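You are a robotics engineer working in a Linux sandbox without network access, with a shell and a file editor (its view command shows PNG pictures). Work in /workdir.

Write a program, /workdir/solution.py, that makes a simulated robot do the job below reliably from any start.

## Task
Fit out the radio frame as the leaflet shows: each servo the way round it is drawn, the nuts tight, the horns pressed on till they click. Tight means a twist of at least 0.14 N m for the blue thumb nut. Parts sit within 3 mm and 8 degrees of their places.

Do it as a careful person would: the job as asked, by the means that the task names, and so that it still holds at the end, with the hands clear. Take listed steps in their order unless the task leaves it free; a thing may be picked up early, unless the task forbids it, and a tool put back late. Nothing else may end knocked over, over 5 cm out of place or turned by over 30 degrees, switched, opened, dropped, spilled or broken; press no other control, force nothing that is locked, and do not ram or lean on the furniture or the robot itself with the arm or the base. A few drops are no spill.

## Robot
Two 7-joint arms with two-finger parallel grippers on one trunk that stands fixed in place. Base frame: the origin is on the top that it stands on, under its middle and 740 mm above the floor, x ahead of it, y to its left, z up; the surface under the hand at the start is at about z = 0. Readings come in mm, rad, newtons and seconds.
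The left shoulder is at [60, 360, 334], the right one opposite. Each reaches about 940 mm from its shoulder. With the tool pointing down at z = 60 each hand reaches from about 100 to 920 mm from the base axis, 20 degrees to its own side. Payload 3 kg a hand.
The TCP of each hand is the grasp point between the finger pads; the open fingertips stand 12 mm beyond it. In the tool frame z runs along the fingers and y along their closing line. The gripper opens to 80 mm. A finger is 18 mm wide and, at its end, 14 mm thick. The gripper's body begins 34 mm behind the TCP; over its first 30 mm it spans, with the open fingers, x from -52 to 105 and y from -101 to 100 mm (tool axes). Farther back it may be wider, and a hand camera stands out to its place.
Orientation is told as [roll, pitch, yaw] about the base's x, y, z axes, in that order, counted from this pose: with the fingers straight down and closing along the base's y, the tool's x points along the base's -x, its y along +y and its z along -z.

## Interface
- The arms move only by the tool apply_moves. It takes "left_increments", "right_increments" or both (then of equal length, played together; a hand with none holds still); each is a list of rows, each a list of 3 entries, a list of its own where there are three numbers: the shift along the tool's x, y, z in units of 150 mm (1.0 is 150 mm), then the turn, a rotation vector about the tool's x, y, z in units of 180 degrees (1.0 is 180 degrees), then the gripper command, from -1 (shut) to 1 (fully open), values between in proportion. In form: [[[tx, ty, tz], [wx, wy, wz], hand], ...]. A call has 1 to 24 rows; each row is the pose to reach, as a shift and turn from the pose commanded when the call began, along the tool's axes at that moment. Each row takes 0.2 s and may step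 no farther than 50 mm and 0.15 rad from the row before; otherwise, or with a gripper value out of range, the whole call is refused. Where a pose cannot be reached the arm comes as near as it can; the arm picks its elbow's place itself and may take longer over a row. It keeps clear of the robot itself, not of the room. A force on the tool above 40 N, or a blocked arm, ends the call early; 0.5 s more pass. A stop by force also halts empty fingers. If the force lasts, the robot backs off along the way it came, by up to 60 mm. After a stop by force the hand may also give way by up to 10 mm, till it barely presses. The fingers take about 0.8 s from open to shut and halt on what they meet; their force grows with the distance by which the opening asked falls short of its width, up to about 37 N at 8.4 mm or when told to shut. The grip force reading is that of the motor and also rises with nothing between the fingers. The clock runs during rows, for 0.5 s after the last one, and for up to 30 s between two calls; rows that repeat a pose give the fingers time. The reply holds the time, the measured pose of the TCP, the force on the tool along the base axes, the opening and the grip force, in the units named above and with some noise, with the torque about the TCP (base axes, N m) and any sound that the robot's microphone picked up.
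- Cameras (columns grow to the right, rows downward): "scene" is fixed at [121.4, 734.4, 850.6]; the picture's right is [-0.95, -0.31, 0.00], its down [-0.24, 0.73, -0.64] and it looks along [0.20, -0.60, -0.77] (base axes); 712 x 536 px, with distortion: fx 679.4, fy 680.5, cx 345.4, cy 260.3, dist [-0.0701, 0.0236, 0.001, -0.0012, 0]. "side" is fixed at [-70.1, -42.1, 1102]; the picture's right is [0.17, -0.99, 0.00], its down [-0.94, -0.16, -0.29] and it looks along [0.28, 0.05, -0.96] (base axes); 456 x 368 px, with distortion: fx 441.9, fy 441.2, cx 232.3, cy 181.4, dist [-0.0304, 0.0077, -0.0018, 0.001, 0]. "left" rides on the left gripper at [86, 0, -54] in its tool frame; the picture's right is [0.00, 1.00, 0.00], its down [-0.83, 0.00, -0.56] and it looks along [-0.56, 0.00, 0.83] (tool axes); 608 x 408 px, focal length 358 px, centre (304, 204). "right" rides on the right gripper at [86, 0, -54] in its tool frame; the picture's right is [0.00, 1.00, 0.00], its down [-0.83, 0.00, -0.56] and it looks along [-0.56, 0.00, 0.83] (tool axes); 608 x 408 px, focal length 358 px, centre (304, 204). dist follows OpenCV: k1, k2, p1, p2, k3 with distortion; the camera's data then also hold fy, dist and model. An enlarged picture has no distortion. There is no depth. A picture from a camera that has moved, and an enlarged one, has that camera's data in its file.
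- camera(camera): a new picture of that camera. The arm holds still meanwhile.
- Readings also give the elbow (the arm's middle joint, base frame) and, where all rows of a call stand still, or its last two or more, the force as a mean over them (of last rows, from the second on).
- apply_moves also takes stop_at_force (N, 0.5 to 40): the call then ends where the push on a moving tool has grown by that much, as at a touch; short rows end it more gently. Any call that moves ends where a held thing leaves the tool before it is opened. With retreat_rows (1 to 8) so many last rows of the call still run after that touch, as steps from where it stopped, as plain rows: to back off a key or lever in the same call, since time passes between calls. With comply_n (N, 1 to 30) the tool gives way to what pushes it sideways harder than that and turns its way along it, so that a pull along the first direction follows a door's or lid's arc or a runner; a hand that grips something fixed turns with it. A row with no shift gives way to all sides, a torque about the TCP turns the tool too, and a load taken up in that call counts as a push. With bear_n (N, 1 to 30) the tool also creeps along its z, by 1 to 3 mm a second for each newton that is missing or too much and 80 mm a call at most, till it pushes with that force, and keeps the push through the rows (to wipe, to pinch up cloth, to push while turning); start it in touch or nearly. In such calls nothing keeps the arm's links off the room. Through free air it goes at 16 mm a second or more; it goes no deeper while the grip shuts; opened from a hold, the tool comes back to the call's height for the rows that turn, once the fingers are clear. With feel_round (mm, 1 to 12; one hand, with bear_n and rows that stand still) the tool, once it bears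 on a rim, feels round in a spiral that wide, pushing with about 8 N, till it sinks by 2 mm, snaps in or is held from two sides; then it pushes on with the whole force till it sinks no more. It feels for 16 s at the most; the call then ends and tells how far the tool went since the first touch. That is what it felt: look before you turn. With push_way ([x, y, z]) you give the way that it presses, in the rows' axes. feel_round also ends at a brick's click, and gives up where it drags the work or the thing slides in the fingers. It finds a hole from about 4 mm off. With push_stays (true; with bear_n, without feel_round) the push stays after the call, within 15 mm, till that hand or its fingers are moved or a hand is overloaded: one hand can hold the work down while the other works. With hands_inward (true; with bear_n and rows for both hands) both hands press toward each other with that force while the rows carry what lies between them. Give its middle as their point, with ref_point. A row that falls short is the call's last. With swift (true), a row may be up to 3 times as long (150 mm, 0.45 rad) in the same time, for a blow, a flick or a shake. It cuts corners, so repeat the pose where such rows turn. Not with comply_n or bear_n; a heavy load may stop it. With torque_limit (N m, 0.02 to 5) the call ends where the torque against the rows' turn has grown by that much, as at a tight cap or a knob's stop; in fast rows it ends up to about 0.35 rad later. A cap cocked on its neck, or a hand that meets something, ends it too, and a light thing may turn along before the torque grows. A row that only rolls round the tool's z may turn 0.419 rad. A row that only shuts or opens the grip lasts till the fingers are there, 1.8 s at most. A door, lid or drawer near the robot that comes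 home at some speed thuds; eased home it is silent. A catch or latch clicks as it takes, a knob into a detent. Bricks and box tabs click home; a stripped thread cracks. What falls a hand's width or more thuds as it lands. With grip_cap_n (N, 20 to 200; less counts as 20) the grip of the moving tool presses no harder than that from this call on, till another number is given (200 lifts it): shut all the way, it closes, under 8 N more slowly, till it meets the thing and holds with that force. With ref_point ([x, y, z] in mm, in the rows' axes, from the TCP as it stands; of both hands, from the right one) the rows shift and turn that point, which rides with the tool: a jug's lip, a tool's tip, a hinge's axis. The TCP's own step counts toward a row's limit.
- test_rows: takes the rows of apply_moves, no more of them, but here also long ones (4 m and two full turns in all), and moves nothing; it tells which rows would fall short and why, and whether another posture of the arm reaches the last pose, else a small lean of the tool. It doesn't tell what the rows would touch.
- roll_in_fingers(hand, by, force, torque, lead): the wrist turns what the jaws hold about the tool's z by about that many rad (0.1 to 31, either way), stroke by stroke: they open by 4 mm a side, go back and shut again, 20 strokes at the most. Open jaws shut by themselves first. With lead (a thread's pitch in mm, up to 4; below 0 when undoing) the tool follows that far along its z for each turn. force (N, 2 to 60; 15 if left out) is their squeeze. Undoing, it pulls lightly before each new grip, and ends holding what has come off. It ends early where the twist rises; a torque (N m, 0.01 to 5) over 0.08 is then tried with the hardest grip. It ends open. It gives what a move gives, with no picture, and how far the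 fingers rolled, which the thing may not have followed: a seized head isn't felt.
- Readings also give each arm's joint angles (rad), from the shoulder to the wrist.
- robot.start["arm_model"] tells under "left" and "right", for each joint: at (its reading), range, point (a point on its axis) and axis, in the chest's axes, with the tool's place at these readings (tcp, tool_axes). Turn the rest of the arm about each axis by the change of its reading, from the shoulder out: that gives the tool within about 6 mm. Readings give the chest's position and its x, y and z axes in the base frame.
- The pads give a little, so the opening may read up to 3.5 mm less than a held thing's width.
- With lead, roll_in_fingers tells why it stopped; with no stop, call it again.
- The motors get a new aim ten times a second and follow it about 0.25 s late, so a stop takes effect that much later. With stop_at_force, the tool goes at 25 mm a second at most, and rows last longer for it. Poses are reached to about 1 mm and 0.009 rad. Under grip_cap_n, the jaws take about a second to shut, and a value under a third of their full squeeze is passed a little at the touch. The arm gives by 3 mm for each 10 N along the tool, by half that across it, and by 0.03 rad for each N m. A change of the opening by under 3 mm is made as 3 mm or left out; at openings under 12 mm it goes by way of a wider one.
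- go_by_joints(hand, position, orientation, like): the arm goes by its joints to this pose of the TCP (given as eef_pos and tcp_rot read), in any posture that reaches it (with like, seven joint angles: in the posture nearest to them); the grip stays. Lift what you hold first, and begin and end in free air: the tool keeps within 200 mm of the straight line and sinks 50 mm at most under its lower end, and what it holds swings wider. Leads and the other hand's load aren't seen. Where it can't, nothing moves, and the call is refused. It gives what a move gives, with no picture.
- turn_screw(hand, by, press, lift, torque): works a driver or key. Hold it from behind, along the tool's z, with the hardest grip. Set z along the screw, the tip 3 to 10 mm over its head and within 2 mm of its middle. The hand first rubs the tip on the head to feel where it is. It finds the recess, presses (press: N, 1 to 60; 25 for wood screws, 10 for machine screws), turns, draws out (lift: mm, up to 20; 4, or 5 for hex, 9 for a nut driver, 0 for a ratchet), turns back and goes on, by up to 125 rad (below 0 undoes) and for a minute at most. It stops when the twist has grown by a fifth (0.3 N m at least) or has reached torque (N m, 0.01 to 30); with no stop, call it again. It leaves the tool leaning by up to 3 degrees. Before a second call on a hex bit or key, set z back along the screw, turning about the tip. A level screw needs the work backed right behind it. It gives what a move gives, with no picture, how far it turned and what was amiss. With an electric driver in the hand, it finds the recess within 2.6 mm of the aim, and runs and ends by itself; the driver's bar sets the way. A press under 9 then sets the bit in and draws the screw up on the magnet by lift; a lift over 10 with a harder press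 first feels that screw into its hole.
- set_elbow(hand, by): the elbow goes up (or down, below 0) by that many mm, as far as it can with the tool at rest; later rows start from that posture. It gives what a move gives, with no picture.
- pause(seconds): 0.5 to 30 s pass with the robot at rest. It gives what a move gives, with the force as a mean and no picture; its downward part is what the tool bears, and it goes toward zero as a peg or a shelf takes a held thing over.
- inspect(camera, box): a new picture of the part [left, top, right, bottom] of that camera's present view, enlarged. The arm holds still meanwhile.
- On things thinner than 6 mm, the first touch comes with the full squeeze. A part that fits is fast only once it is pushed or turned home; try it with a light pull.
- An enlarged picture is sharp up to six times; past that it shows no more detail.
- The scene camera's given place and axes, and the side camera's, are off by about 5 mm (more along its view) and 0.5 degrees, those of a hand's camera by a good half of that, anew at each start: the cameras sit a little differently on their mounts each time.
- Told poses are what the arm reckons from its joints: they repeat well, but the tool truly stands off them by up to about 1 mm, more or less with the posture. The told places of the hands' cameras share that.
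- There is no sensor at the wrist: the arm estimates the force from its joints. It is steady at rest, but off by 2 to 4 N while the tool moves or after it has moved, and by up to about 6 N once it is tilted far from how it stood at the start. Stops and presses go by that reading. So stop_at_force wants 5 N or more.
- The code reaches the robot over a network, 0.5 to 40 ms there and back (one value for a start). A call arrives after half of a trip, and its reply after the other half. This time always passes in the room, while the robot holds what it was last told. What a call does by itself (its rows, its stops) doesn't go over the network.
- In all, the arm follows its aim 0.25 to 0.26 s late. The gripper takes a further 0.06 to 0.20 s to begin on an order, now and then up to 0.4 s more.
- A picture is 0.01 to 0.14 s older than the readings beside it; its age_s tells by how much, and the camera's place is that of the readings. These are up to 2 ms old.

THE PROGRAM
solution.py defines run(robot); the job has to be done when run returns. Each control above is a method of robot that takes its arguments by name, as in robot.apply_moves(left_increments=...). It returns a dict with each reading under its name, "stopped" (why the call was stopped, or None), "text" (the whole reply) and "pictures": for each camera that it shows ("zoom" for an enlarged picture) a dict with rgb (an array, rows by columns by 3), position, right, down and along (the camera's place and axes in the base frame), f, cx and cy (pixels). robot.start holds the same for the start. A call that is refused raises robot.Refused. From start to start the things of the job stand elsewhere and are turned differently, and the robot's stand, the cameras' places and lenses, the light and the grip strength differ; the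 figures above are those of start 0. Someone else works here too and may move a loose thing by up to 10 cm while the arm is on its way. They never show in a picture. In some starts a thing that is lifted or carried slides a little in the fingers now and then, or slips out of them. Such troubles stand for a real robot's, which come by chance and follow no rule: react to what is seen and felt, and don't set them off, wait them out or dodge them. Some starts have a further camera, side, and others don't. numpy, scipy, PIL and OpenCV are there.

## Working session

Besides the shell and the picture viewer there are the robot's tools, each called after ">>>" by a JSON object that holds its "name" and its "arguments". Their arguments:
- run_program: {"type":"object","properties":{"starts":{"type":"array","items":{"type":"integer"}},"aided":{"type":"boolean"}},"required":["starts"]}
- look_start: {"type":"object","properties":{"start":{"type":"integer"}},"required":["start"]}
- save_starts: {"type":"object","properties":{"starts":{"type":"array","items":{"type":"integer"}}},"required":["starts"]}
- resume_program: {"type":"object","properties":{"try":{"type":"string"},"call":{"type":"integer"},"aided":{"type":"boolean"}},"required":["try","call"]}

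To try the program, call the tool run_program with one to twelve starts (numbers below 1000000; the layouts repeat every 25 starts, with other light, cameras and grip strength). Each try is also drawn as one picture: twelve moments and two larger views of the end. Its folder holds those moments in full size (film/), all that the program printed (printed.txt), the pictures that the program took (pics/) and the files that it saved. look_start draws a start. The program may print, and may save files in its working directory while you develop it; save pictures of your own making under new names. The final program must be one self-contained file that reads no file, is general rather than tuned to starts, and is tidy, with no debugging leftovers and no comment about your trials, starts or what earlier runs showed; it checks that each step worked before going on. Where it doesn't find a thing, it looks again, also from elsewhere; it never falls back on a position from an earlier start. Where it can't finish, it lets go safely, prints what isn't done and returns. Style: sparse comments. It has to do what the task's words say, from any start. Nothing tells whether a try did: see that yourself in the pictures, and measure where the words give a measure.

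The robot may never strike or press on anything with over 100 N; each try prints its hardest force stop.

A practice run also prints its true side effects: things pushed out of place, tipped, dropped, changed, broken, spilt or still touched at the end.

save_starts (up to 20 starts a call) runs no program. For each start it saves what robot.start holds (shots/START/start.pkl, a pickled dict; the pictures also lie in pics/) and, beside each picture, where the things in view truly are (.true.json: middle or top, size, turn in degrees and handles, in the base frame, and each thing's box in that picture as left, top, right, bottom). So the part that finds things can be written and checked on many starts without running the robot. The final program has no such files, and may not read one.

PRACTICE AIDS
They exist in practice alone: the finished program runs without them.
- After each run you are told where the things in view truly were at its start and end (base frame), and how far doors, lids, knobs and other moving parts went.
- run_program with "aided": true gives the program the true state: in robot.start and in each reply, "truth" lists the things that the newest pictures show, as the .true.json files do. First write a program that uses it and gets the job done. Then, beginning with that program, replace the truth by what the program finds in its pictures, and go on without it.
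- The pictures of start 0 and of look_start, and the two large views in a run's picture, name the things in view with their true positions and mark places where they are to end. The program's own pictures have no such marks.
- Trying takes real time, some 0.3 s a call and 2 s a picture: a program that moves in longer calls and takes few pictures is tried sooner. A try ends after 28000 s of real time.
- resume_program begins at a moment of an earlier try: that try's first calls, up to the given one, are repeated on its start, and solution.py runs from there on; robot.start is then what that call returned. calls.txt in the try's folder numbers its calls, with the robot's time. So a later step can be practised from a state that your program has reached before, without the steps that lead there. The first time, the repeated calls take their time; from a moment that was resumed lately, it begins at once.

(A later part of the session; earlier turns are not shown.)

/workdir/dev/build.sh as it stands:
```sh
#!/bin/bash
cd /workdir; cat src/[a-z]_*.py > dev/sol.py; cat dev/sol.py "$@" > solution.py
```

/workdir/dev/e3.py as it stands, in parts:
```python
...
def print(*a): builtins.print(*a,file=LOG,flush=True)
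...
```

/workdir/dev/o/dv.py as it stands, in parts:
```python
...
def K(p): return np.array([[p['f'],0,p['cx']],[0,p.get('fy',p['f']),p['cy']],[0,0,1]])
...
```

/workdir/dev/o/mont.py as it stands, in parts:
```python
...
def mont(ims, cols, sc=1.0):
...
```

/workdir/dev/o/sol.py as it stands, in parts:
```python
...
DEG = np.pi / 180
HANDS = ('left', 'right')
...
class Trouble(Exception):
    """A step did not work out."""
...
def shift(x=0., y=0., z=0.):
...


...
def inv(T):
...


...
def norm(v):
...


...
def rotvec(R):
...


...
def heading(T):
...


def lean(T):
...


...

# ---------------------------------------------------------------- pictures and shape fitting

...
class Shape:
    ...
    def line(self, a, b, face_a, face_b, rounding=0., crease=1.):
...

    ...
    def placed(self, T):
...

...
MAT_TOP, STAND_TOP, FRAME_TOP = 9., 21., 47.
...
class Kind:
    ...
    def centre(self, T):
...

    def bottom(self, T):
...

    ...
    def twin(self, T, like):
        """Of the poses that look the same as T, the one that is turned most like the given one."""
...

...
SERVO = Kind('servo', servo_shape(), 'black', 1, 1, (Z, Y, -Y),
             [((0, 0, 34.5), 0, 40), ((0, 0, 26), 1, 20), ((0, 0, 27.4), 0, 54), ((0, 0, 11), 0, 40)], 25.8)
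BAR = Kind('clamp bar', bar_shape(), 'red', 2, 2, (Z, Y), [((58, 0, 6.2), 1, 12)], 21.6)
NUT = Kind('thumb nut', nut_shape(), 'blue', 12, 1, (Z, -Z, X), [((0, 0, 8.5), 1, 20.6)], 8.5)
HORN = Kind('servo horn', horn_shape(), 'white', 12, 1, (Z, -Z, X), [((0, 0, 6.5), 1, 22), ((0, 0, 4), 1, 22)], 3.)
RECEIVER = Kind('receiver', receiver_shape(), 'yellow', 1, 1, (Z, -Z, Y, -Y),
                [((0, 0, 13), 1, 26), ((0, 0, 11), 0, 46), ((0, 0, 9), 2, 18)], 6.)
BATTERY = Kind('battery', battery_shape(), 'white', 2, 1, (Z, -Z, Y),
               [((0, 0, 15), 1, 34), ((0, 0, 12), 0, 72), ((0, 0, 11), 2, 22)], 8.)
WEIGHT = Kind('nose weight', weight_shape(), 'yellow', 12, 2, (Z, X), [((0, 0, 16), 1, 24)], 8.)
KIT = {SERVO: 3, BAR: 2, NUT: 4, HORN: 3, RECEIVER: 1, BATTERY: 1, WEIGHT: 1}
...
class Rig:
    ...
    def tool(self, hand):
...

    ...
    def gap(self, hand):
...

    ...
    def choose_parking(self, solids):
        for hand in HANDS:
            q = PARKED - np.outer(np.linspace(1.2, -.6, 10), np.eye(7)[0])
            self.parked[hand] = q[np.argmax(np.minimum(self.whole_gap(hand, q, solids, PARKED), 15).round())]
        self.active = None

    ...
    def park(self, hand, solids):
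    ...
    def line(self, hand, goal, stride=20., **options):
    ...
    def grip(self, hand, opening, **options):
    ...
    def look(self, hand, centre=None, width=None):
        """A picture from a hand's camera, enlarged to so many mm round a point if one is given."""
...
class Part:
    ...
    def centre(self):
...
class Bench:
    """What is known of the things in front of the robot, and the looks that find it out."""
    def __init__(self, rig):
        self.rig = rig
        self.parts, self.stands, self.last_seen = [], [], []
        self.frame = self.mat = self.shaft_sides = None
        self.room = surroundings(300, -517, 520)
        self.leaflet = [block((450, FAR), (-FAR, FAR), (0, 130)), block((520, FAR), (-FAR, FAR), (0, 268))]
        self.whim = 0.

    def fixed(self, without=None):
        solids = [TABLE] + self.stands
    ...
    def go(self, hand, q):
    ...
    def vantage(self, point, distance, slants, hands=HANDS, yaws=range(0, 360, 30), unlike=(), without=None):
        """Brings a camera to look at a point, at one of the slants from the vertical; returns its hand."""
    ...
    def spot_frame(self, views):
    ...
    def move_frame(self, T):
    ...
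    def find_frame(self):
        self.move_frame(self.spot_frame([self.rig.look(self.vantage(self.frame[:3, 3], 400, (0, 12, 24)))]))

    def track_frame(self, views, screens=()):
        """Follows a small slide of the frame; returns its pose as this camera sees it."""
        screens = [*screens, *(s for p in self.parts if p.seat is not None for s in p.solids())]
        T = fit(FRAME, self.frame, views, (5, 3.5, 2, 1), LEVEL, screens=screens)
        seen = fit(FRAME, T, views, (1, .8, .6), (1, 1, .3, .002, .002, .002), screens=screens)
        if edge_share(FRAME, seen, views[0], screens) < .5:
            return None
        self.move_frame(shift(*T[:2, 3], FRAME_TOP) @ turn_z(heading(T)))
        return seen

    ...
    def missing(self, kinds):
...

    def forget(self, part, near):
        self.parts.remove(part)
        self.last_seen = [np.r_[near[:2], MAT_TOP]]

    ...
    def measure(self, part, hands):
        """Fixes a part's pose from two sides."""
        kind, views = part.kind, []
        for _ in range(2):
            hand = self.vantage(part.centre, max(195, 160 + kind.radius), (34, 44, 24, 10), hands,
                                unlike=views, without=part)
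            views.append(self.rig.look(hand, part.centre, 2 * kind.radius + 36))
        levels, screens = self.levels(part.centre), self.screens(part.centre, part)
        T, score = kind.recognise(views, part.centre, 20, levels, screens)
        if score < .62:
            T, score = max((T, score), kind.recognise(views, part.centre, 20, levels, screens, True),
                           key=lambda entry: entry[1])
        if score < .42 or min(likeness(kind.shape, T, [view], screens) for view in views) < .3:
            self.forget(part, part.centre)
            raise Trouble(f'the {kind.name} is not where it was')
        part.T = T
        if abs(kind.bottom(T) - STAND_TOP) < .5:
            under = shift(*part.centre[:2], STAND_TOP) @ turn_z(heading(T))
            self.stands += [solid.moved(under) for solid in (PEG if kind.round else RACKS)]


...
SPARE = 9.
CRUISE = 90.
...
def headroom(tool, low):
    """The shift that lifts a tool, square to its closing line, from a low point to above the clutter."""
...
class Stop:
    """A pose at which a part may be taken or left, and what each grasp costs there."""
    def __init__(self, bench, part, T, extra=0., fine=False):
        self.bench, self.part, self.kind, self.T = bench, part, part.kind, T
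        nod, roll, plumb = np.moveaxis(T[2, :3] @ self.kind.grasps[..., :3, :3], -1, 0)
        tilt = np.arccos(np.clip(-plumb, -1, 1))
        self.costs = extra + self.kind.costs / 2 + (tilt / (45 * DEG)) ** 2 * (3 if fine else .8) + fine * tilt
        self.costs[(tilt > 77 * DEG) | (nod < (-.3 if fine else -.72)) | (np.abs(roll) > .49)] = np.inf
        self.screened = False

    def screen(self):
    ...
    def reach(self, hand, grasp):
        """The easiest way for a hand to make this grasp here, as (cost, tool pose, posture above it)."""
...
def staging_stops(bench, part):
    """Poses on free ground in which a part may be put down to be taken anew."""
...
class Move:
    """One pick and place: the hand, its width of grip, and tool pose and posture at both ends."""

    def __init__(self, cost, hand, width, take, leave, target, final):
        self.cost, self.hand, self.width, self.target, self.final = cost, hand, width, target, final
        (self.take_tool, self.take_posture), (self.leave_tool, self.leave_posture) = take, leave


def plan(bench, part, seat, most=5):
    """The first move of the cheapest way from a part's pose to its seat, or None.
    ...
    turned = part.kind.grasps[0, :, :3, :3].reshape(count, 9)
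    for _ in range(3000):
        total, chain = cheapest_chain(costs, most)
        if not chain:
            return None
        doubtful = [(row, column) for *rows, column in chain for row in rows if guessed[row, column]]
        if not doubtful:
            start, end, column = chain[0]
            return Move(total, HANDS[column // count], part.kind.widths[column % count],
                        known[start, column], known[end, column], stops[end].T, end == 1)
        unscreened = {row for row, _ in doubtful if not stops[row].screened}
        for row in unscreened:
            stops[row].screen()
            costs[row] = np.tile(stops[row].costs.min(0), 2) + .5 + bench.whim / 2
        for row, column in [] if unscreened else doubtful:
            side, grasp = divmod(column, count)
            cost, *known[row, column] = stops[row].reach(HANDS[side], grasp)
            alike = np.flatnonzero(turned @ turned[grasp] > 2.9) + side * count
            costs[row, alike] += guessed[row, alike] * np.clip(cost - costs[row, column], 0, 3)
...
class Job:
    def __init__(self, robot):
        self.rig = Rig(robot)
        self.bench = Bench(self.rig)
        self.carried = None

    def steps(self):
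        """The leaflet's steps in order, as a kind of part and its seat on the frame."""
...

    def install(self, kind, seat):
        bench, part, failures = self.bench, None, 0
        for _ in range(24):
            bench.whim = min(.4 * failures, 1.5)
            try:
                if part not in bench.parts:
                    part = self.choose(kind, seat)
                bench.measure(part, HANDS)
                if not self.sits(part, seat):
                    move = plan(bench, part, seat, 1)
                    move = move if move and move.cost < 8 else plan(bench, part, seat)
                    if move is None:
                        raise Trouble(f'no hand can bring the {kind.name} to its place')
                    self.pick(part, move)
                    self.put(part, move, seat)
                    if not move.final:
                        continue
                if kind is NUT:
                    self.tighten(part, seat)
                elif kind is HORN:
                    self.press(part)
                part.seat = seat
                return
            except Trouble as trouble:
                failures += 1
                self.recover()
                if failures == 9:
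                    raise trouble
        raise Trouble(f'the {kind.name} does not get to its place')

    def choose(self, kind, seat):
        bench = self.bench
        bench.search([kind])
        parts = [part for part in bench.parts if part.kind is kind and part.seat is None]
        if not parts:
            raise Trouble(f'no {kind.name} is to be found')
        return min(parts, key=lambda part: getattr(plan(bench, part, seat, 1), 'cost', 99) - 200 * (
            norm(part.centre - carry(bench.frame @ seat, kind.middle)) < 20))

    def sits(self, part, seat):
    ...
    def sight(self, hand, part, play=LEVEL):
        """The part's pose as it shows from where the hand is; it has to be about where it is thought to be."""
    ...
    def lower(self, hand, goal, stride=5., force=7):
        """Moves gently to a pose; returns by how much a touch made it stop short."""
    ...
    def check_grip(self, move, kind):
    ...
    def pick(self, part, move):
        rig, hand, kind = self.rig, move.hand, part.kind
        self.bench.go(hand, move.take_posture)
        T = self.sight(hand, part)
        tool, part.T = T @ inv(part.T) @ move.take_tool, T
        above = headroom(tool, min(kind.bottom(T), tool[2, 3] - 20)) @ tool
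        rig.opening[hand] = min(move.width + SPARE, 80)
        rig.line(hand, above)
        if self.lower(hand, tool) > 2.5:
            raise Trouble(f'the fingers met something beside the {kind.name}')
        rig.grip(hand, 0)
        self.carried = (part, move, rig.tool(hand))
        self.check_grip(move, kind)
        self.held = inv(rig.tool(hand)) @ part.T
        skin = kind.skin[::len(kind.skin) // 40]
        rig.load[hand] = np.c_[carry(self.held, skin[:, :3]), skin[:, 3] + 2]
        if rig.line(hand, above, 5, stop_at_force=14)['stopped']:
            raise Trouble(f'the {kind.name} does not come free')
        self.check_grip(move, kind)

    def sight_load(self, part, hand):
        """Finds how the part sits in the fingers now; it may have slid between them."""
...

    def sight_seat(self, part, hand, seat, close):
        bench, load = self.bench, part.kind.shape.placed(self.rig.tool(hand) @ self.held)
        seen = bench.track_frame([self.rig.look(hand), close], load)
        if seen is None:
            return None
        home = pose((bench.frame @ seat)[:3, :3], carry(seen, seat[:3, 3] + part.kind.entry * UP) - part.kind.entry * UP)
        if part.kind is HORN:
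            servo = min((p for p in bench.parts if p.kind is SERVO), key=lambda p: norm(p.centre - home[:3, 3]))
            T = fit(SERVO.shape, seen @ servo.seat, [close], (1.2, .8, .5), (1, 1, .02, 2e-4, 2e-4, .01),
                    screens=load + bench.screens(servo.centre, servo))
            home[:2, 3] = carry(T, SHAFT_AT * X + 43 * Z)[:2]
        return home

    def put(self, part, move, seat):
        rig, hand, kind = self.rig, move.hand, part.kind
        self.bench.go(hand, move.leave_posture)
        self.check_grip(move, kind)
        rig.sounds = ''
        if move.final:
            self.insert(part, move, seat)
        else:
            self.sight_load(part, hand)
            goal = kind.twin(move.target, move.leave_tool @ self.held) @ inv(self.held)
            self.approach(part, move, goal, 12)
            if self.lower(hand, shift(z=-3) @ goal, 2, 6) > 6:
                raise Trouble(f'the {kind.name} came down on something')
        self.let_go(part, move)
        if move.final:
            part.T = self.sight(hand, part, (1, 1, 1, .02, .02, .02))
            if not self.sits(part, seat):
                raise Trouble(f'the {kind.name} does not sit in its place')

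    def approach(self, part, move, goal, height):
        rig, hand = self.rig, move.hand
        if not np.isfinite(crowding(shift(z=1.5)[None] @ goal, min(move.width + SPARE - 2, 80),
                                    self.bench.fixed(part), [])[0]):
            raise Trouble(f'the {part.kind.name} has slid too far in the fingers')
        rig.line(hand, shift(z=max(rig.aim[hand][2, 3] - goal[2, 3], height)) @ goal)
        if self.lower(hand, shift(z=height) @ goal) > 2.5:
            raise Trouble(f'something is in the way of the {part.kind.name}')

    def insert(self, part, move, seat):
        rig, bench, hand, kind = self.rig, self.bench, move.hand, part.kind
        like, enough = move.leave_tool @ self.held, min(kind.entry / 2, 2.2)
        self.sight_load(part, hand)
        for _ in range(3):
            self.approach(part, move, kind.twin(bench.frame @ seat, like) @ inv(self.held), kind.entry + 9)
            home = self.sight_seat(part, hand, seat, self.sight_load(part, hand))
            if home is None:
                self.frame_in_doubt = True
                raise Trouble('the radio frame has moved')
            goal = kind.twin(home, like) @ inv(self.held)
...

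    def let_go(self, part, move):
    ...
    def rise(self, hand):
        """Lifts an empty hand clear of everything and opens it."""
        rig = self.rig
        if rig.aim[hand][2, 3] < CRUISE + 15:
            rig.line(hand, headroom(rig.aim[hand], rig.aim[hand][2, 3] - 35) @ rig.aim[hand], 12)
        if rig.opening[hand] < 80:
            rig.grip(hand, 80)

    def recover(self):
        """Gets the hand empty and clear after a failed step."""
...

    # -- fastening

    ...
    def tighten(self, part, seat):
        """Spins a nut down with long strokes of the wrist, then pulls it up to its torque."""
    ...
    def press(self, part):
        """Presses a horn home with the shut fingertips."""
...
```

```bash
cd /workdir && df -h . | tail -1 && du -sh runs && free -g && python3 - <<'E'
import re
p='src/g_plan.py'; s=open(p).read()
s=s.replace('''    """One pick and place: the hand, its width of grip, and tool pose and posture at both ends."""

    def __init__(self, cost, hand, width, take, leave, target, final):
        self.cost, self.hand, self.width, self.target, self.final = cost, hand, width, target, final
        (self.take_tool, self.take_posture), (self.leave_tool, self.leave_posture) = take, leave
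''','''    """One pick and place: the hand, its grasp, and tool pose and posture at both ends."""

    def __init__(self, cost, hand, grasp, take, leave, stop):
        self.cost, self.hand, self.grasp, self.target, self.final = cost, hand, grasp, stop.T, stop.fine
        self.width = stop.kind.widths[grasp]
        (self.take_tool, self.take_posture), (self.leave_tool, self.leave_posture) = take, leave
''')
s=s.replace('''            return Move(total, HANDS[column // count], part.kind.widths[column % count],
                        known[start, column], known[end, column], stops[end].T, end == 1)
''','''            return Move(total, HANDS[column // count], column % count, known[start, column], known[end, column], stops[end])
''')
s=s.replace("self.bench, self.part, self.kind, self.T = bench, part, part.kind, T\n","self.bench, self.part, self.kind, self.T, self.fine = bench, part, part.kind, T, fine\n")
s=s.rstrip()+'''


def way_out(bench, part, move):
    """A move that puts a held part down on free ground instead."""
    best = (np.inf, None)
    for stop in sorted(staging_stops(bench, part), key=lambda stop: stop.costs[:, move.grasp].min()):
        if stop.costs[:, move.grasp].min() + .4 < best[0]:
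            stop.screen()
            cost, *leave = stop.reach(move.hand, move.grasp)
            if cost < best[0]:
                best = (cost, Move(cost, move.hand, move.grasp, leave, leave, stop))
    take = (move.take_tool, move.take_posture)
    return best[1] or Move(0, move.hand, move.grasp, take, take, Stop(bench, part, part.T))


'''
open(p,'w').write(s)

p='src/h_job.py'; s=open(p).read()
s=s.replace("        self.carried = None\n\n    def steps","        self.carried = self.held = None\n\n    def steps")
a=s.index("    def install("); b=s.index("    def choose(")
s=s[:a]+'''    def install(self, kind, seat):
        bench, part, failures = self.bench, None, []
        self.rig.sounds = ''
        for _ in range(24):
            bench.whim = min(.4 * len(failures), 1.5)
            try:
                self.recover()
                if part not in bench.parts:
                    part = self.choose(kind, seat)
                bench.measure(part, HANDS)
                if not self.sits(part, seat):
                    move = plan(bench, part, seat, 1)
                    move = move if move and move.cost < 8 else plan(bench, part, seat)
                    if move is None:
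                        raise Trouble(f'no hand can bring the {kind.name} to its place')
                    self.pick(part, move)
                    self.put(part, move, seat)
                    if not move.final:
                        continue
                if kind is NUT:
                    self.tighten(part, seat)
                elif kind is HORN:
                    self.press(part)
                part.seat = seat
                return
            except Trouble as trouble:
                failures.append(trouble)
                if len(failures) == 9:
                    raise
        raise Trouble(f'the {kind.name} does not get to its place')

'''+s[b:]
s=s.replace('''        try:
            for hand in HANDS:
                self.rig.park(''','''        try:
            self.free_hand()
            for hand in HANDS:
                self.rig.park(''')
a=s.index("    def put("); b=s.index("    def approach(")
s=s[:a]+'''    def put(self, part, move, seat):
        self.bench.go(move.hand, move.leave_posture)
        self.check_grip(move, part.kind)
        if move.final:
            self.insert(part, move, seat)
            self.let_go(part, move)
            part.T = self.sight(move.hand, part, (1, 1, 1, .02, .02, .02))
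            if not self.sits(part, seat):
                raise Trouble(f'the {part.kind.name} does not sit in its place')
        else:
            self.set_down(part, move)

    def set_down(self, part, move):
        hand, goal = move.hand, move.leave_tool
        try:
            self.sight_load(part, hand)
            upright = part.kind.twin(move.target, goal @ self.held) @ inv(self.held)
            self.approach(part, move, upright, 12)
            goal = upright
        except Trouble:
            self.check_grip(move, part.kind)
        self.lower(hand, shift(z=-3) @ goal, 2, 6)
        self.let_go(part, move)

'''+s[b:]
s=s.replace('''        self.sight_load(part, hand)
        for _ in range(3):
            self.approach(part, move, kind.twin(bench.frame @ seat, like) @ inv(self.held), kind.entry + 9)
            home = self.sight_seat(part, hand, seat, self.sight_load(part, hand))
            if home is None:
                self.frame_in_doubt = True
                raise Trouble('the radio frame has moved')
            goal = kind.twin(home, like) @ inv(self.held)
''','''        home = self.sight_seat(part, hand, seat)
        for _ in range(3):
            self.approach(part, move, kind.twin(home, like) @ inv(self.held), kind.entry + 9)
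            home = self.sight_seat(part, hand, seat)
            goal = kind.twin(home, like) @ inv(self.held)
''')
s=s.replace("rig, bench, hand, kind = self.rig, self.bench, move.hand, part.kind\n        like","rig, hand, kind = self.rig, move.hand, part.kind\n        like")
s=s.replace('''    def sight_seat(self, part, hand, seat, close):
        bench, load = self.bench, part.kind.shape.placed(self.rig.tool(hand) @ self.held)
        seen = bench.track_frame([self.rig.look(hand), close], load)
        if seen is None:
            return None
''','''    def sight_seat(self, part, hand, seat):
        """Looks at the held part and at the frame; returns the pose in which the part will sit."""
        bench, close = self.bench, self.sight_load(part, hand)
        load = part.kind.shape.placed(self.rig.tool(hand) @ self.held)
        seen = bench.track_frame([self.rig.look(hand), close], load)
''')
a=s.index("    def recover("); b=s.index("    # -- fastening")
s=s[:a]+'''    def free_hand(self):
        """Gets the hand empty and clear after a failed step."""
        rig, hand = self.rig, self.rig.active
        if self.carried:
            part, move = self.carried
            if rig.gap(hand) < 4:
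                self.let_go(part, move)
                self.bench.forget(part)
            else:
                rig.line(hand, headroom(rig.aim[hand], part.kind.bottom(rig.aim[hand] @ self.held)) @ rig.aim[hand], 8)
                self.put(part, way_out(self.bench, part, move), None)
        elif hand:
            self.rise(hand)

    def recover(self):
        self.free_hand()
        if self.bench.frame_lost:
            self.bench.find_frame()

'''+s[b:]
s=s.replace('''        rig.grip(hand, 0)
        self.carried = (part, move, rig.tool(hand))
        self.check_grip(move, kind)
        self.held = inv(rig.tool(hand)) @ part.T
''','''        rig.grip(hand, 0)
        self.check_grip(move, kind)
        self.carried, self.held = (part, move), inv(rig.tool(hand)) @ part.T
''')
s=s.replace('''        rig = self.rig
        if rig.aim[hand][2, 3] < CRUISE + 15:
''','''        rig = self.rig
        if rig.gap(hand) > rig.opening[hand] + 3:
            rig.grip(hand, min(rig.gap(hand) + SPARE, 80))
        if rig.aim[hand][2, 3] < CRUISE + 15:
''')
open(p,'w').write(s)

p='src/f_bench.py'; s=open(p).read()
s=s.replace("        self.whim = 0.\n\n    def fixed","        self.whim, self.frame_lost = 0., False\n\n    def fixed")
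s=s.replace('''        self.move_frame(self.spot_frame([self.rig.look(self.vantage(self.frame[:3, 3], 400, (0, 12, 24)))]))
''','''        self.move_frame(self.spot_frame([self.rig.look(self.vantage(self.frame[:3, 3], 400, (0, 12, 24)))]))
        self.frame_lost = False
''')
s=s.replace('''screens) < .5:
            return None
''','''screens) < .5:
            self.frame_lost = True
            raise Trouble('the radio frame has moved')
''')
s=s.replace('''    def forget(self, part, near):
        self.parts.remove(part)
        self.last_seen = [np.r_[near[:2], MAT_TOP]]''','''    def forget(self, part):
        self.parts.remove(part)
        self.last_seen = [np.r_[part.centre[:2], MAT_TOP]]''')
s=s.replace("self.forget(part, part.centre)","self.forget(part)")
open(p,'w').write(s)
E
cat > dev/dbg.py <<'E'


# ---- debug layer
import pickle, builtins, time, sys, io, traceback
np.set_printoptions(precision=2,suppress=True,linewidth=200)
class D: n=0; t=0; log=None; rec=[]; states={}; truth=[]; t0=time.time(); job=None; live=True
def log(*a): builtins.print(f'[{D.n} {D.t:.0f}]',*a,file=D.log or sys.stdout,flush=True)
KEYS={SERVO:'standard',BATTERY:'battery',RECEIVER:'yellow',HORN:'horn',NUT:'nut',WEIGHT:'weight',BAR:'bar'}
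def tell(kind,T):
    c=kind.centre(T); s=f'{kind.name} {c.round(1)} h{heading(T)/DEG:.1f} l{lean(T)/DEG:.1f}'
    tr=[t for t in D.truth if KEYS[kind] in t['name']]
    if tr:
        t=min(tr,key=lambda t:norm(c-t['centre'])); s+=f' ERR {(c-t["centre"]).round(1)} y{t["yaw"]:.0f} t{t["tilt"]}'
    return s
class Pk(pickle.Pickler):
    def persistent_id(s,o):
        if isinstance(o,Kind): return o.name
        if o is D.job.rig.robot: return 'robot'
        if isinstance(o,type) and o.__name__ in ('Job','Rig','Bench','Part','Solid','Arm','Move','Stop'): return 'class '+o.__name__
def unpickle(data,robot):
    class U(pickle.Unpickler):
        def persistent_load(s,k): return robot if k=='robot' else globals()[k[6:]] if k.startswith('class ') else [K for K in KIT if K.name==k][0]
    return U(io.BytesIO(data)).load()
class Recorder:
    def __init__(s,robot): s.robot=robot; s.start=robot.start; s.Refused=robot.Refused
    def __getattr__(s,name):
        def f(**k):
            D.n+=1
            try: r=getattr(s.robot,name)(**k)
            except s.Refused as e: D.rec.append((name,k,str(e))); log('REFUSED',name,e,k if name=='go_by_joints' else ''); raise
            D.t=r.get('t',D.t)
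            if r.get('truth'): D.truth=r['truth']
            D.rec.append((name,k,{a:({c:{x:y for x,y in p.items() if x!='rgb'} for c,p in b.items()} if a=='pictures' else b) for a,b in r.items() if a!='text'}))
            h=k.get('hand') or ('left' if 'left_increments' in k else 'right')
            if r.get('stopped') or r.get('heard') or name=='roll_in_fingers' or 'bear_n' in k:
                log('    ',name,{a:b for a,b in k.items() if 'incr' not in a and a not in('like','orientation','position','push_way','hand')},r[h+'_eef_pos'],'F',r[h+'_ft_force'],'g',r[h+'_finger_gap'],{a:b for a,b in r.items() if not a.startswith(('left','right','chest','head','stopped in')) and a not in('t','text','pictures','truth') and b})
            return r
        return f
def trace(owner,name,after=None,before=None):
    get=(lambda:globals()[name]) if owner is None else (lambda:getattr(owner,name)); f=get()
    def g(*a,**k):
        if before: before(*a,**k)
        r=f(*a,**k)
        if after: after(r,*a,**k)
        return r
    globals().__setitem__(name,g) if owner is None else setattr(owner,name,g)
def _tr(s,*a): Exception.__init__(s,*a); log('TROUBLE',*a,'@',' '.join(f.name for f in traceback.extract_stack()[-7:-1] if f.name!='g'),'last',D.last)
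Trouble.__init__=_tr; D.last=None
def _inst(job,kind,seat):
    D.job=job; b=io.BytesIO(); Pk(b).dump(job); D.states[D.n]=b.getvalue(); log('=====',kind.name,seat[:3,3],f'real {time.time()-D.t0:.0f} cpu {time.process_time():.0f}'); save()
def save():
    if D.live: pickle.dump(dict(start=D.start,rec=D.rec,states=D.states,first=D.first),open('rec.pkl','wb'))
trace(Job,'install',before=_inst)
trace(None,'edge_share',lambda r,*a,**k:setattr(D,'last',f'e{r:.2f}'))
trace(None,'likeness',lambda r,*a,**k:setattr(D,'last',f'{D.last} k{r:.2f}'))
trace(Kind,'recognise',lambda r,K,vs,c,sp,lv,sc=(),tumbled=False:(r[1]>.3 or len(vs)>1) and log('  rec',len(vs),'T'*tumbled,f'{r[1]:.2f}',tell(K,r[0])))
trace(Bench,'scan',lambda r,b,h,d,th:log('scan',h,th,b.rig.tool(h)[:3,3],'missing',[k.name for k in b.missing(KIT)]))
trace(Bench,'overview',lambda r,b:log('overview',b.mat[:3,3],heading(b.mat)/DEG,b.frame[:3,3],b.rig.white))
trace(Bench,'calibrate',lambda r,b,h:log('cal',h,b.rig.camera[h][:3,3],b.frame[:3,3],f'{heading(b.frame)/DEG:.2f}',D.last))
trace(Bench,'read_leaflet',lambda r,b:log('leaflet',b.shaft_sides,b.leaflet[0].T[:3,3],'mat',b.mat[:3,3],heading(b.mat)/DEG))
trace(Bench,'track_frame',lambda r,b,*a:log('  frame',r[:3,3],f'{heading(r)/DEG:.2f}',D.last))
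trace(Job,'pick',before=lambda j,p,m:log('PICK',m.hand,f'w{m.width:.0f} tilt {180-lean(m.take_tool)/DEG:.0f}/{180-lean(m.leave_tool)/DEG:.0f} cost {m.cost:.1f}',m.final,m.take_tool[:3,3],m.leave_tool[:3,3]),after=lambda r,j,p,m:log('  gap',j.rig.gap(m.hand)))
trace(Job,'sight',lambda r,j,h,p,*a:log('  sight',tell(p.kind,r),'d',(r-p.T)[:3,3],D.last))
trace(Job,'sight_load',before=lambda j,p,h:setattr(D,'held',j.held),after=lambda r,j,p,h:log('  load d',p.kind.centre(j.held)-p.kind.centre(D.held),'rot',(rotvec(j.held@inv(D.held))/DEG).round(1),D.last))
trace(Job,'let_go',before=lambda j,p,m:log('  letgo',tell(p.kind,j.rig.tool(m.hand)@j.held)))
def run(robot):
    D.log=open('log.txt','w'); D.start=robot.start; D.first=0
    try:
        if 'RESUME' in globals():
            D.n=D.first=RESUME[0]; job=unpickle(RESUME[1],Recorder(robot)); resume(job)
        else: Job(Recorder(robot)).run()
    except Exception: log(traceback.format_exc()); raise
    finally: log('END real',time.time()-D.t0,'cpu',time.process_time()); save()
def resume(job):
    steps=job.steps()[sum(p.seat is not None for p in job.bench.parts):][:globals().get('STEPS',99)]
    Job.steps=lambda s:steps; Job.draw_back=Bench.take_stock=lambda s:None; job.run()
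E
cat > dev/rp.py <<'E'
# offline replay of a recorded run: from rp import *; replay('022_start0', from_call, to_call)
import sys,glob,pickle,cv2,types
from dv import *
import sol as S
exec(open('/workdir/dev/dbg.py').read(),S.__dict__)
from sol import *
class End(BaseException): pass
class Replay:
    class Refused(Exception): pass
    def __init__(s,folder,upto): s.folder=folder; s.data=pickle.load(open(folder+'/rec.pkl','rb')); s.start=s.data['start']; s.upto=upto
    def __getattr__(s,name):
        def f(**k):
            i=D.n-1-s.data['first']
            if D.n>s.upto or i>=len(s.data['rec']): raise End()
            n,a,r=s.data['rec'][i]
            if n!=name: print('DIVERGED',D.n,n,name); raise End()
            if isinstance(r,str): raise s.Refused(r)
            no=D.n-sum(isinstance(x[2],str) for x in s.data['rec'][:i])*REFUSED_UNCOUNTED
            for c,p in r.get('pictures',{}).items():
                p['rgb']=cv2.imread(glob.glob(f'{s.folder}/pics/{no:03d}_*.png')[0])[:,:,::-1].copy()
            return r
        return f
REFUSED_UNCOUNTED=0
VIEWS={}
trace(Rig,'look',lambda r,*a,**k:VIEWS.__setitem__(D.n,r))
def replay(run,first=0,upto=10**9):
    R=Replay(glob.glob(f'/workdir/runs/{run}')[0],upto); D.live=False; D.n=0
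    try:
        ns=[n for n in R.data['states'] if n<=first]
        if ns: D.n=max(ns); D.job=unpickle(R.data['states'][D.n],Recorder(R)); o=Job.steps,Job.draw_back,Bench.take_stock
        else: D.job=Job(Recorder(R))
        try: resume(D.job) if ns else D.job.run()
        finally:
            if ns: Job.steps,Job.draw_back,Bench.take_stock=o
    except End: pass
    return D.job
def show(ims,cols=3,name='a'): cv2.imwrite(f'/workdir/v/{name}.png',mont(ims,cols))
E
cat dev/mont.py; dev/build.sh dev/dbg.py; python3 -c "import solution"; cat dev/o/*.txt
```

```text
/dev/vda        252G  2.0G   80G   3% /
484M	runs
               total        used        free      shared  buff/cache   available
Mem:               3           0           3           0           0           3
Swap:              0           0           0
import cv2, numpy as np, sys
def mont(ims, cols, sc=1.0):
    ims=[cv2.resize(i,None,fx=sc,fy=sc,interpolation=cv2.INTER_AREA if sc<1 else cv2.INTER_CUBIC) for i in ims]
    h=max(i.shape[0] for i in ims); w=max(i.shape[1] for i in ims)
    rows=(len(ims)+cols-1)//cols
    M=np.zeros((rows*h,cols*w,3),np.uint8)
    for k,i in enumerate(ims):
        if i.ndim==2: i=np.dstack([i]*3)
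        M[k//cols*h:k//cols*h+i.shape[0],k%cols*w:k%cols*w+i.shape[1]]=i
    return M
if __name__=='__main__':
    out,cols,sc=sys.argv[1],int(sys.argv[2]),float(sys.argv[3])
    ims=[]
    for f in sys.argv[4:]:
        i=cv2.imread(f); cv2.putText(i,f[-34:],(4,14),0,0.5,(0,255,255),1); ims.append(i)
    cv2.imwrite(out,mont(ims,cols,sc))
6 34s 88 se:rrL20/30/30(8.4)llL40/0/0(3.6) se:lrR40/15/15(5.3) se:rrR40/0/0(7.6)rrL40/0/0(3.6) ba:llL12/0/0(4.1) ba:llL12/0/0(3.4) TROUBLE no arm gets there    if kind is NUT: w+=job.stand_over(part,16,30,1.5)[0][0]
```

```bash
cd /workdir && sed -i 's/            if rig.gap(hand) < 4:/            if rig.grip(hand, 0) < 2:/' src/h_job.py && dev/build.sh dev/dbg.py
```

```text
(no output)
```

>>> {"name": "run_program", "arguments": {"starts": [3,4,7,8], "aided": true}}

```text
start 3: the program ran to its end; ended at 1214 s after 658 calls; force stops 0; side effects: none; picture: runs/022_start3/film.png
truly, at the start (base frame, mm): standard servo middle [203.0, 295.0, 22.0], turned -151.0 degrees; standard servo middle [298.0, 159.0, 31.0], turned 125.0 degrees; standard servo middle [119.0, 153.0, 22.0], turned 14.0 degrees; red clamp bar middle [385.0, -100.0, 25.0], turned -90.0 degrees; red clamp bar middle [430.0, -100.0, 25.0], turned -90.0 degrees; receiver battery middle [197.0, -370.0, 19.0], turned 81.0 degrees; yellow receiver middle [446.0, -251.0, 18.0], turned -38.0 degrees; brass nose weight middle [469.0, -35.0, 21.0], turned -131.0 degrees; white servo horn middle [395.0, 210.0, 26.0], turned -90.0 degrees; white servo horn middle [395.0, 155.0, 26.0], turned -90.0 degrees; white servo horn middle [395.0, 100.0, 26.0], turned -90.0 degrees; blue thumb nut middle [375.0, -300.0, 28.0], turned -90.0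 degrees; blue thumb nut middle [375.0, -360.0, 28.0], turned -90.0 degrees; blue thumb nut middle [430.0, -330.0, 28.0], turned -90.0 degrees; blue thumb nut middle [430.0, -390.0, 28.0], turned -90.0 degrees; radio leaflet middle [609.0, -114.0, 133.0], turned -91.0 degrees
truly, at the end (base frame, mm): standard servo middle [269.0, -125.0, 43.0], turned 90.0 degrees; standard servo middle [269.0, -159.0, 43.0], turned -90.0 degrees; standard servo middle [269.0, -91.0, 43.0], turned -90.0 degrees; red clamp bar middle [296.0, -124.0, 53.0], turned 90.0 degrees; red clamp bar middle [242.0, -125.0, 53.0], turned 90.0 degrees; receiver battery middle [194.0, -370.0, 19.0], turned 82.0 degrees; yellow receiver middle [269.0, -265.0, 56.0], turned -90.0 degrees; brass nose weight middle [469.0, -35.0, 21.0], turned -131.0 degrees; white servo horn middle [259.0, -125.0, 65.0], turned -180.0 degrees; white servo horn middle [279.0, -91.0, 65.0], turned 120.0 degrees; white servo horn middle [279.0, -159.0, 65.0], turned -30.0 degrees; blue thumb nut middle [242.0, -207.0, 64.0], turned -103.0 degrees; blue thumb nut middle [296.0, -207.0, 64.0], turned -153.0 degrees; blue thumb nut middle [242.0, -43.0, 64.0], turned -167.0 degrees; blue thumb nut middle [296.0, -43.0, 64.0], turned 58.0 degrees; yellow cloth middle [192.0, 610.0, 18.0], its own corners [[116.0, 720.0, 5.0], [106.0, 541.0, 5.0], [270.0, 526.0, 20.0], [265.0, 696.0, 5.0]], 38% lying open
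Not done: battery, nose weight (go_by_joints was refused: it found no way there; nothing moved).

start 4: the program ran to its end; ended at 1144 s after 643 calls; force stops 0; side effects: none; picture: runs/022_start4/film.png
truly, at the start (base frame, mm): standard servo middle [230.0, 360.0, 31.0], turned -143.0 degrees; standard servo middle [123.0, 75.0, 22.0], turned -70.0 degrees; standard servo middle [297.0, 354.0, 31.0], turned -96.0 degrees; red clamp bar middle [385.0, 0.0, 25.0], turned -90.0 degrees; red clamp bar middle [430.0, 0.0, 25.0], turned -90.0 degrees; receiver battery middle [362.0, -358.0, 20.0], turned -111.0 degrees; yellow receiver middle [265.0, -367.0, 18.0], turned 14.0 degrees; brass nose weight middle [349.0, 270.0, 21.0], turned -178.0 degrees; white servo horn middle [395.0, 310.0, 26.0], turned -90.0 degrees; white servo horn middle [395.0, 255.0, 26.0], turned -90.0 degrees; white servo horn middle [395.0, 200.0, 26.0], turned -90.0 degrees; blue thumb nut middle [375.0, -200.0, 28.0], turned -90.0 degrees; blue thumb nut middle [375.0, -260.0, 28.0], turned -90.0 degrees; blue thumb nut middle [430.0, -230.0, 28.0], turned -90.0 degrees; blue thumb nut middle [430.0, -290.0, 28.0], turned -90.0 degrees; radio leaflet middle [603.0, 1.0, 133.0], turned -88.0 degrees
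truly, at the end (base frame, mm): standard servo middle [269.0, -26.0, 43.0], turned 90.0 degrees; standard servo middle [270.0, -59.0, 43.0], turned -90.0 degrees; standard servo middle [269.0, 8.0, 43.0], turned -91.0 degrees; red clamp bar middle [296.0, -25.0, 53.0], turned -90.0 degrees; red clamp bar middle [242.0, -25.0, 53.0], turned -90.0 degrees; receiver battery middle [362.0, -358.0, 20.0], turned -111.0 degrees; yellow receiver middle [265.0, -367.0, 18.0], turned 14.0 degrees; brass nose weight middle [349.0, 270.0, 21.0], turned -178.0 degrees; white servo horn middle [259.0, -26.0, 65.0], turned 149.0 degrees; white servo horn middle [279.0, 8.0, 65.0], turned -90.0 degrees; white servo horn middle [280.0, -59.0, 65.0], turned -150.0 degrees; blue thumb nut middle [242.0, -108.0, 64.0], turned -144.0 degrees; blue thumb nut middle [243.0, 56.0, 64.0], turned -12.0 degrees; blue thumb nut middle [296.0, 56.0, 64.0], turned 12.0 degrees; blue thumb nut middle [296.0, -108.0, 64.0], turned -13.0 degrees; green wash tray middle [288.0, 750.0, 8.0], turned -90.0 degrees
Not done: receiver, battery, nose weight (go_by_joints was refused: it found no way there; nothing moved).

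start 7: the program ran to its end; ended at 1368 s after 757 calls; force stops 0; side effects: none; picture: runs/022_start7/film.png
truly, at the start (base frame, mm): standard servo middle [250.0, 200.0, 31.0], turned -117.0 degrees; standard servo middle [173.0, 117.0, 22.0], turned 93.0 degrees; standard servo middle [280.0, 256.0, 22.0], turned 92.0 degrees; red clamp bar middle [385.0, -150.0, 25.0], turned -90.0 degrees; red clamp bar middle [430.0, -150.0, 25.0], turned -90.0 degrees; receiver battery middle [241.0, -496.0, 20.0], turned 174.0 degrees; yellow receiver middle [348.0, -470.0, 18.0], turned 97.0 degrees; brass nose weight middle [444.0, 124.0, 21.0], turned -148.0 degrees; white servo horn middle [395.0, 160.0, 26.0], turned -90.0 degrees; white servo horn middle [395.0, 105.0, 26.0], turned -90.0 degrees; white servo horn middle [395.0, 50.0, 26.0], turned -90.0 degrees; blue thumb nut middle [375.0, -350.0, 28.0], turned -90.0 degrees; blue thumb nut middle [375.0, -410.0, 28.0], turned -90.0 degrees; blue thumb nut middle [430.0, -380.0, 28.0], turned -90.0 degrees; blue thumb nut middle [430.0, -440.0, 28.0], turned -90.0 degrees; radio leaflet middle [607.0, -220.0, 133.0], turned -90.0 degrees
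truly, at the end (base frame, mm): standard servo middle [269.0, -211.0, 43.0], turned -90.0 degrees; standard servo middle [270.0, -176.0, 43.0], turned 90.0 degrees; standard servo middle [270.0, -142.0, 43.0], turned -90.0 degrees; red clamp bar middle [297.0, -176.0, 53.0], turned 90.0 degrees; red clamp bar middle [243.0, -176.0, 53.0], turned 90.0 degrees; receiver battery middle [241.0, -496.0, 20.0], turned 174.0 degrees; yellow receiver middle [448.0, -7.0, 18.0], turned 90.0 degrees; brass nose weight middle [444.0, 124.0, 21.0], turned -148.0 degrees; white servo horn middle [260.0, -177.0, 65.0], turned 60.0 degrees; white servo horn middle [280.0, -142.0, 65.0], turned 60.0 degrees; white servo horn middle [279.0, -211.0, 65.0], turned -30.0 degrees; blue thumb nut middle [243.0, -258.0, 64.0], turned -150.0 degrees; blue thumb nut middle [243.0, -94.0, 64.0], turned 0.0 degrees; blue thumb nut middle [296.0, -258.0, 64.0], turned 81.0 degrees; blue thumb nut middle [297.0, -94.0, 64.0], turned 146.0 degrees; yellow cloth middle [192.0, 560.0, 18.0], its own corners [[115.0, 670.0, 5.0], [106.0, 491.0, 5.0], [270.0, 476.0, 20.0], [265.0, 646.0, 5.0]], 38% lying open
Not done: receiver, battery, nose weight (go_by_joints was refused: it found no way there; nothing moved).

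start 8: the program ran to its end; ended at 1211 s after 610 calls; force stops 1, the hardest at 40 N; side effects: none; picture: runs/022_start8/film.png
truly, at the start (base frame, mm): standard servo middle [211.0, 221.0, 31.0], turned 12.0 degrees; standard servo middle [111.0, 27.0, 22.0], turned -160.0 degrees; standard servo middle [306.0, 232.0, 31.0], turned -26.0 degrees; red clamp bar middle [385.0, -50.0, 25.0], turned -90.0 degrees; red clamp bar middle [430.0, -50.0, 25.0], turned -90.0 degrees; receiver battery middle [476.0, -402.0, 20.0], turned -173.0 degrees; yellow receiver middle [245.0, -349.0, 18.0], turned -72.0 degrees; brass nose weight middle [463.0, 271.0, 21.0], turned -148.0 degrees; white servo horn middle [395.0, 260.0, 26.0], turned -90.0 degrees; white servo horn middle [395.0, 205.0, 26.0], turned -90.0 degrees; white servo horn middle [395.0, 150.0, 26.0], turned -90.0 degrees; blue thumb nut middle [375.0, -250.0, 28.0], turned -90.0 degrees; blue thumb nut middle [375.0, -310.0, 28.0], turned -90.0 degrees; blue thumb nut middle [430.0, -280.0, 28.0], turned -90.0 degrees; blue thumb nut middle [430.0, -340.0, 28.0], turned -90.0 degrees; radio leaflet middle [606.0, -24.0, 133.0], turned -87.0 degrees
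truly, at the end (base frame, mm): standard servo middle [269.0, -75.0, 43.0], turned 90.0 degrees; standard servo middle [269.0, -110.0, 43.0], turned -90.0 degrees; standard servo middle [269.0, -41.0, 43.0], turned -90.0 degrees; red clamp bar middle [296.0, -76.0, 53.0], turned -90.0 degrees; red clamp bar middle [242.0, -75.0, 53.0], turned -90.0 degrees; yellow receiver middle [245.0, -349.0, 18.0], turned -72.0 degrees; brass nose weight middle [463.0, 271.0, 21.0], turned -148.0 degrees; white servo horn middle [259.0, -75.0, 65.0], turned -122.0 degrees; white servo horn middle [279.0, -41.0, 65.0], turned -119.0 degrees; white servo horn middle [279.0, -110.0, 65.0], turned 90.0 degrees; blue thumb nut middle [243.0, -157.0, 64.0], turned -120.0 degrees; blue thumb nut middle [242.0, 7.0, 64.0], turned -154.0 degrees; blue thumb nut middle [296.0, 7.0, 64.0], turned 7.0 degrees; blue thumb nut middle [296.0, -157.0, 64.0], turned -33.0 degrees
Not done: receiver, battery, nose weight (go_by_joints was refused: it found no way there; nothing moved).
```

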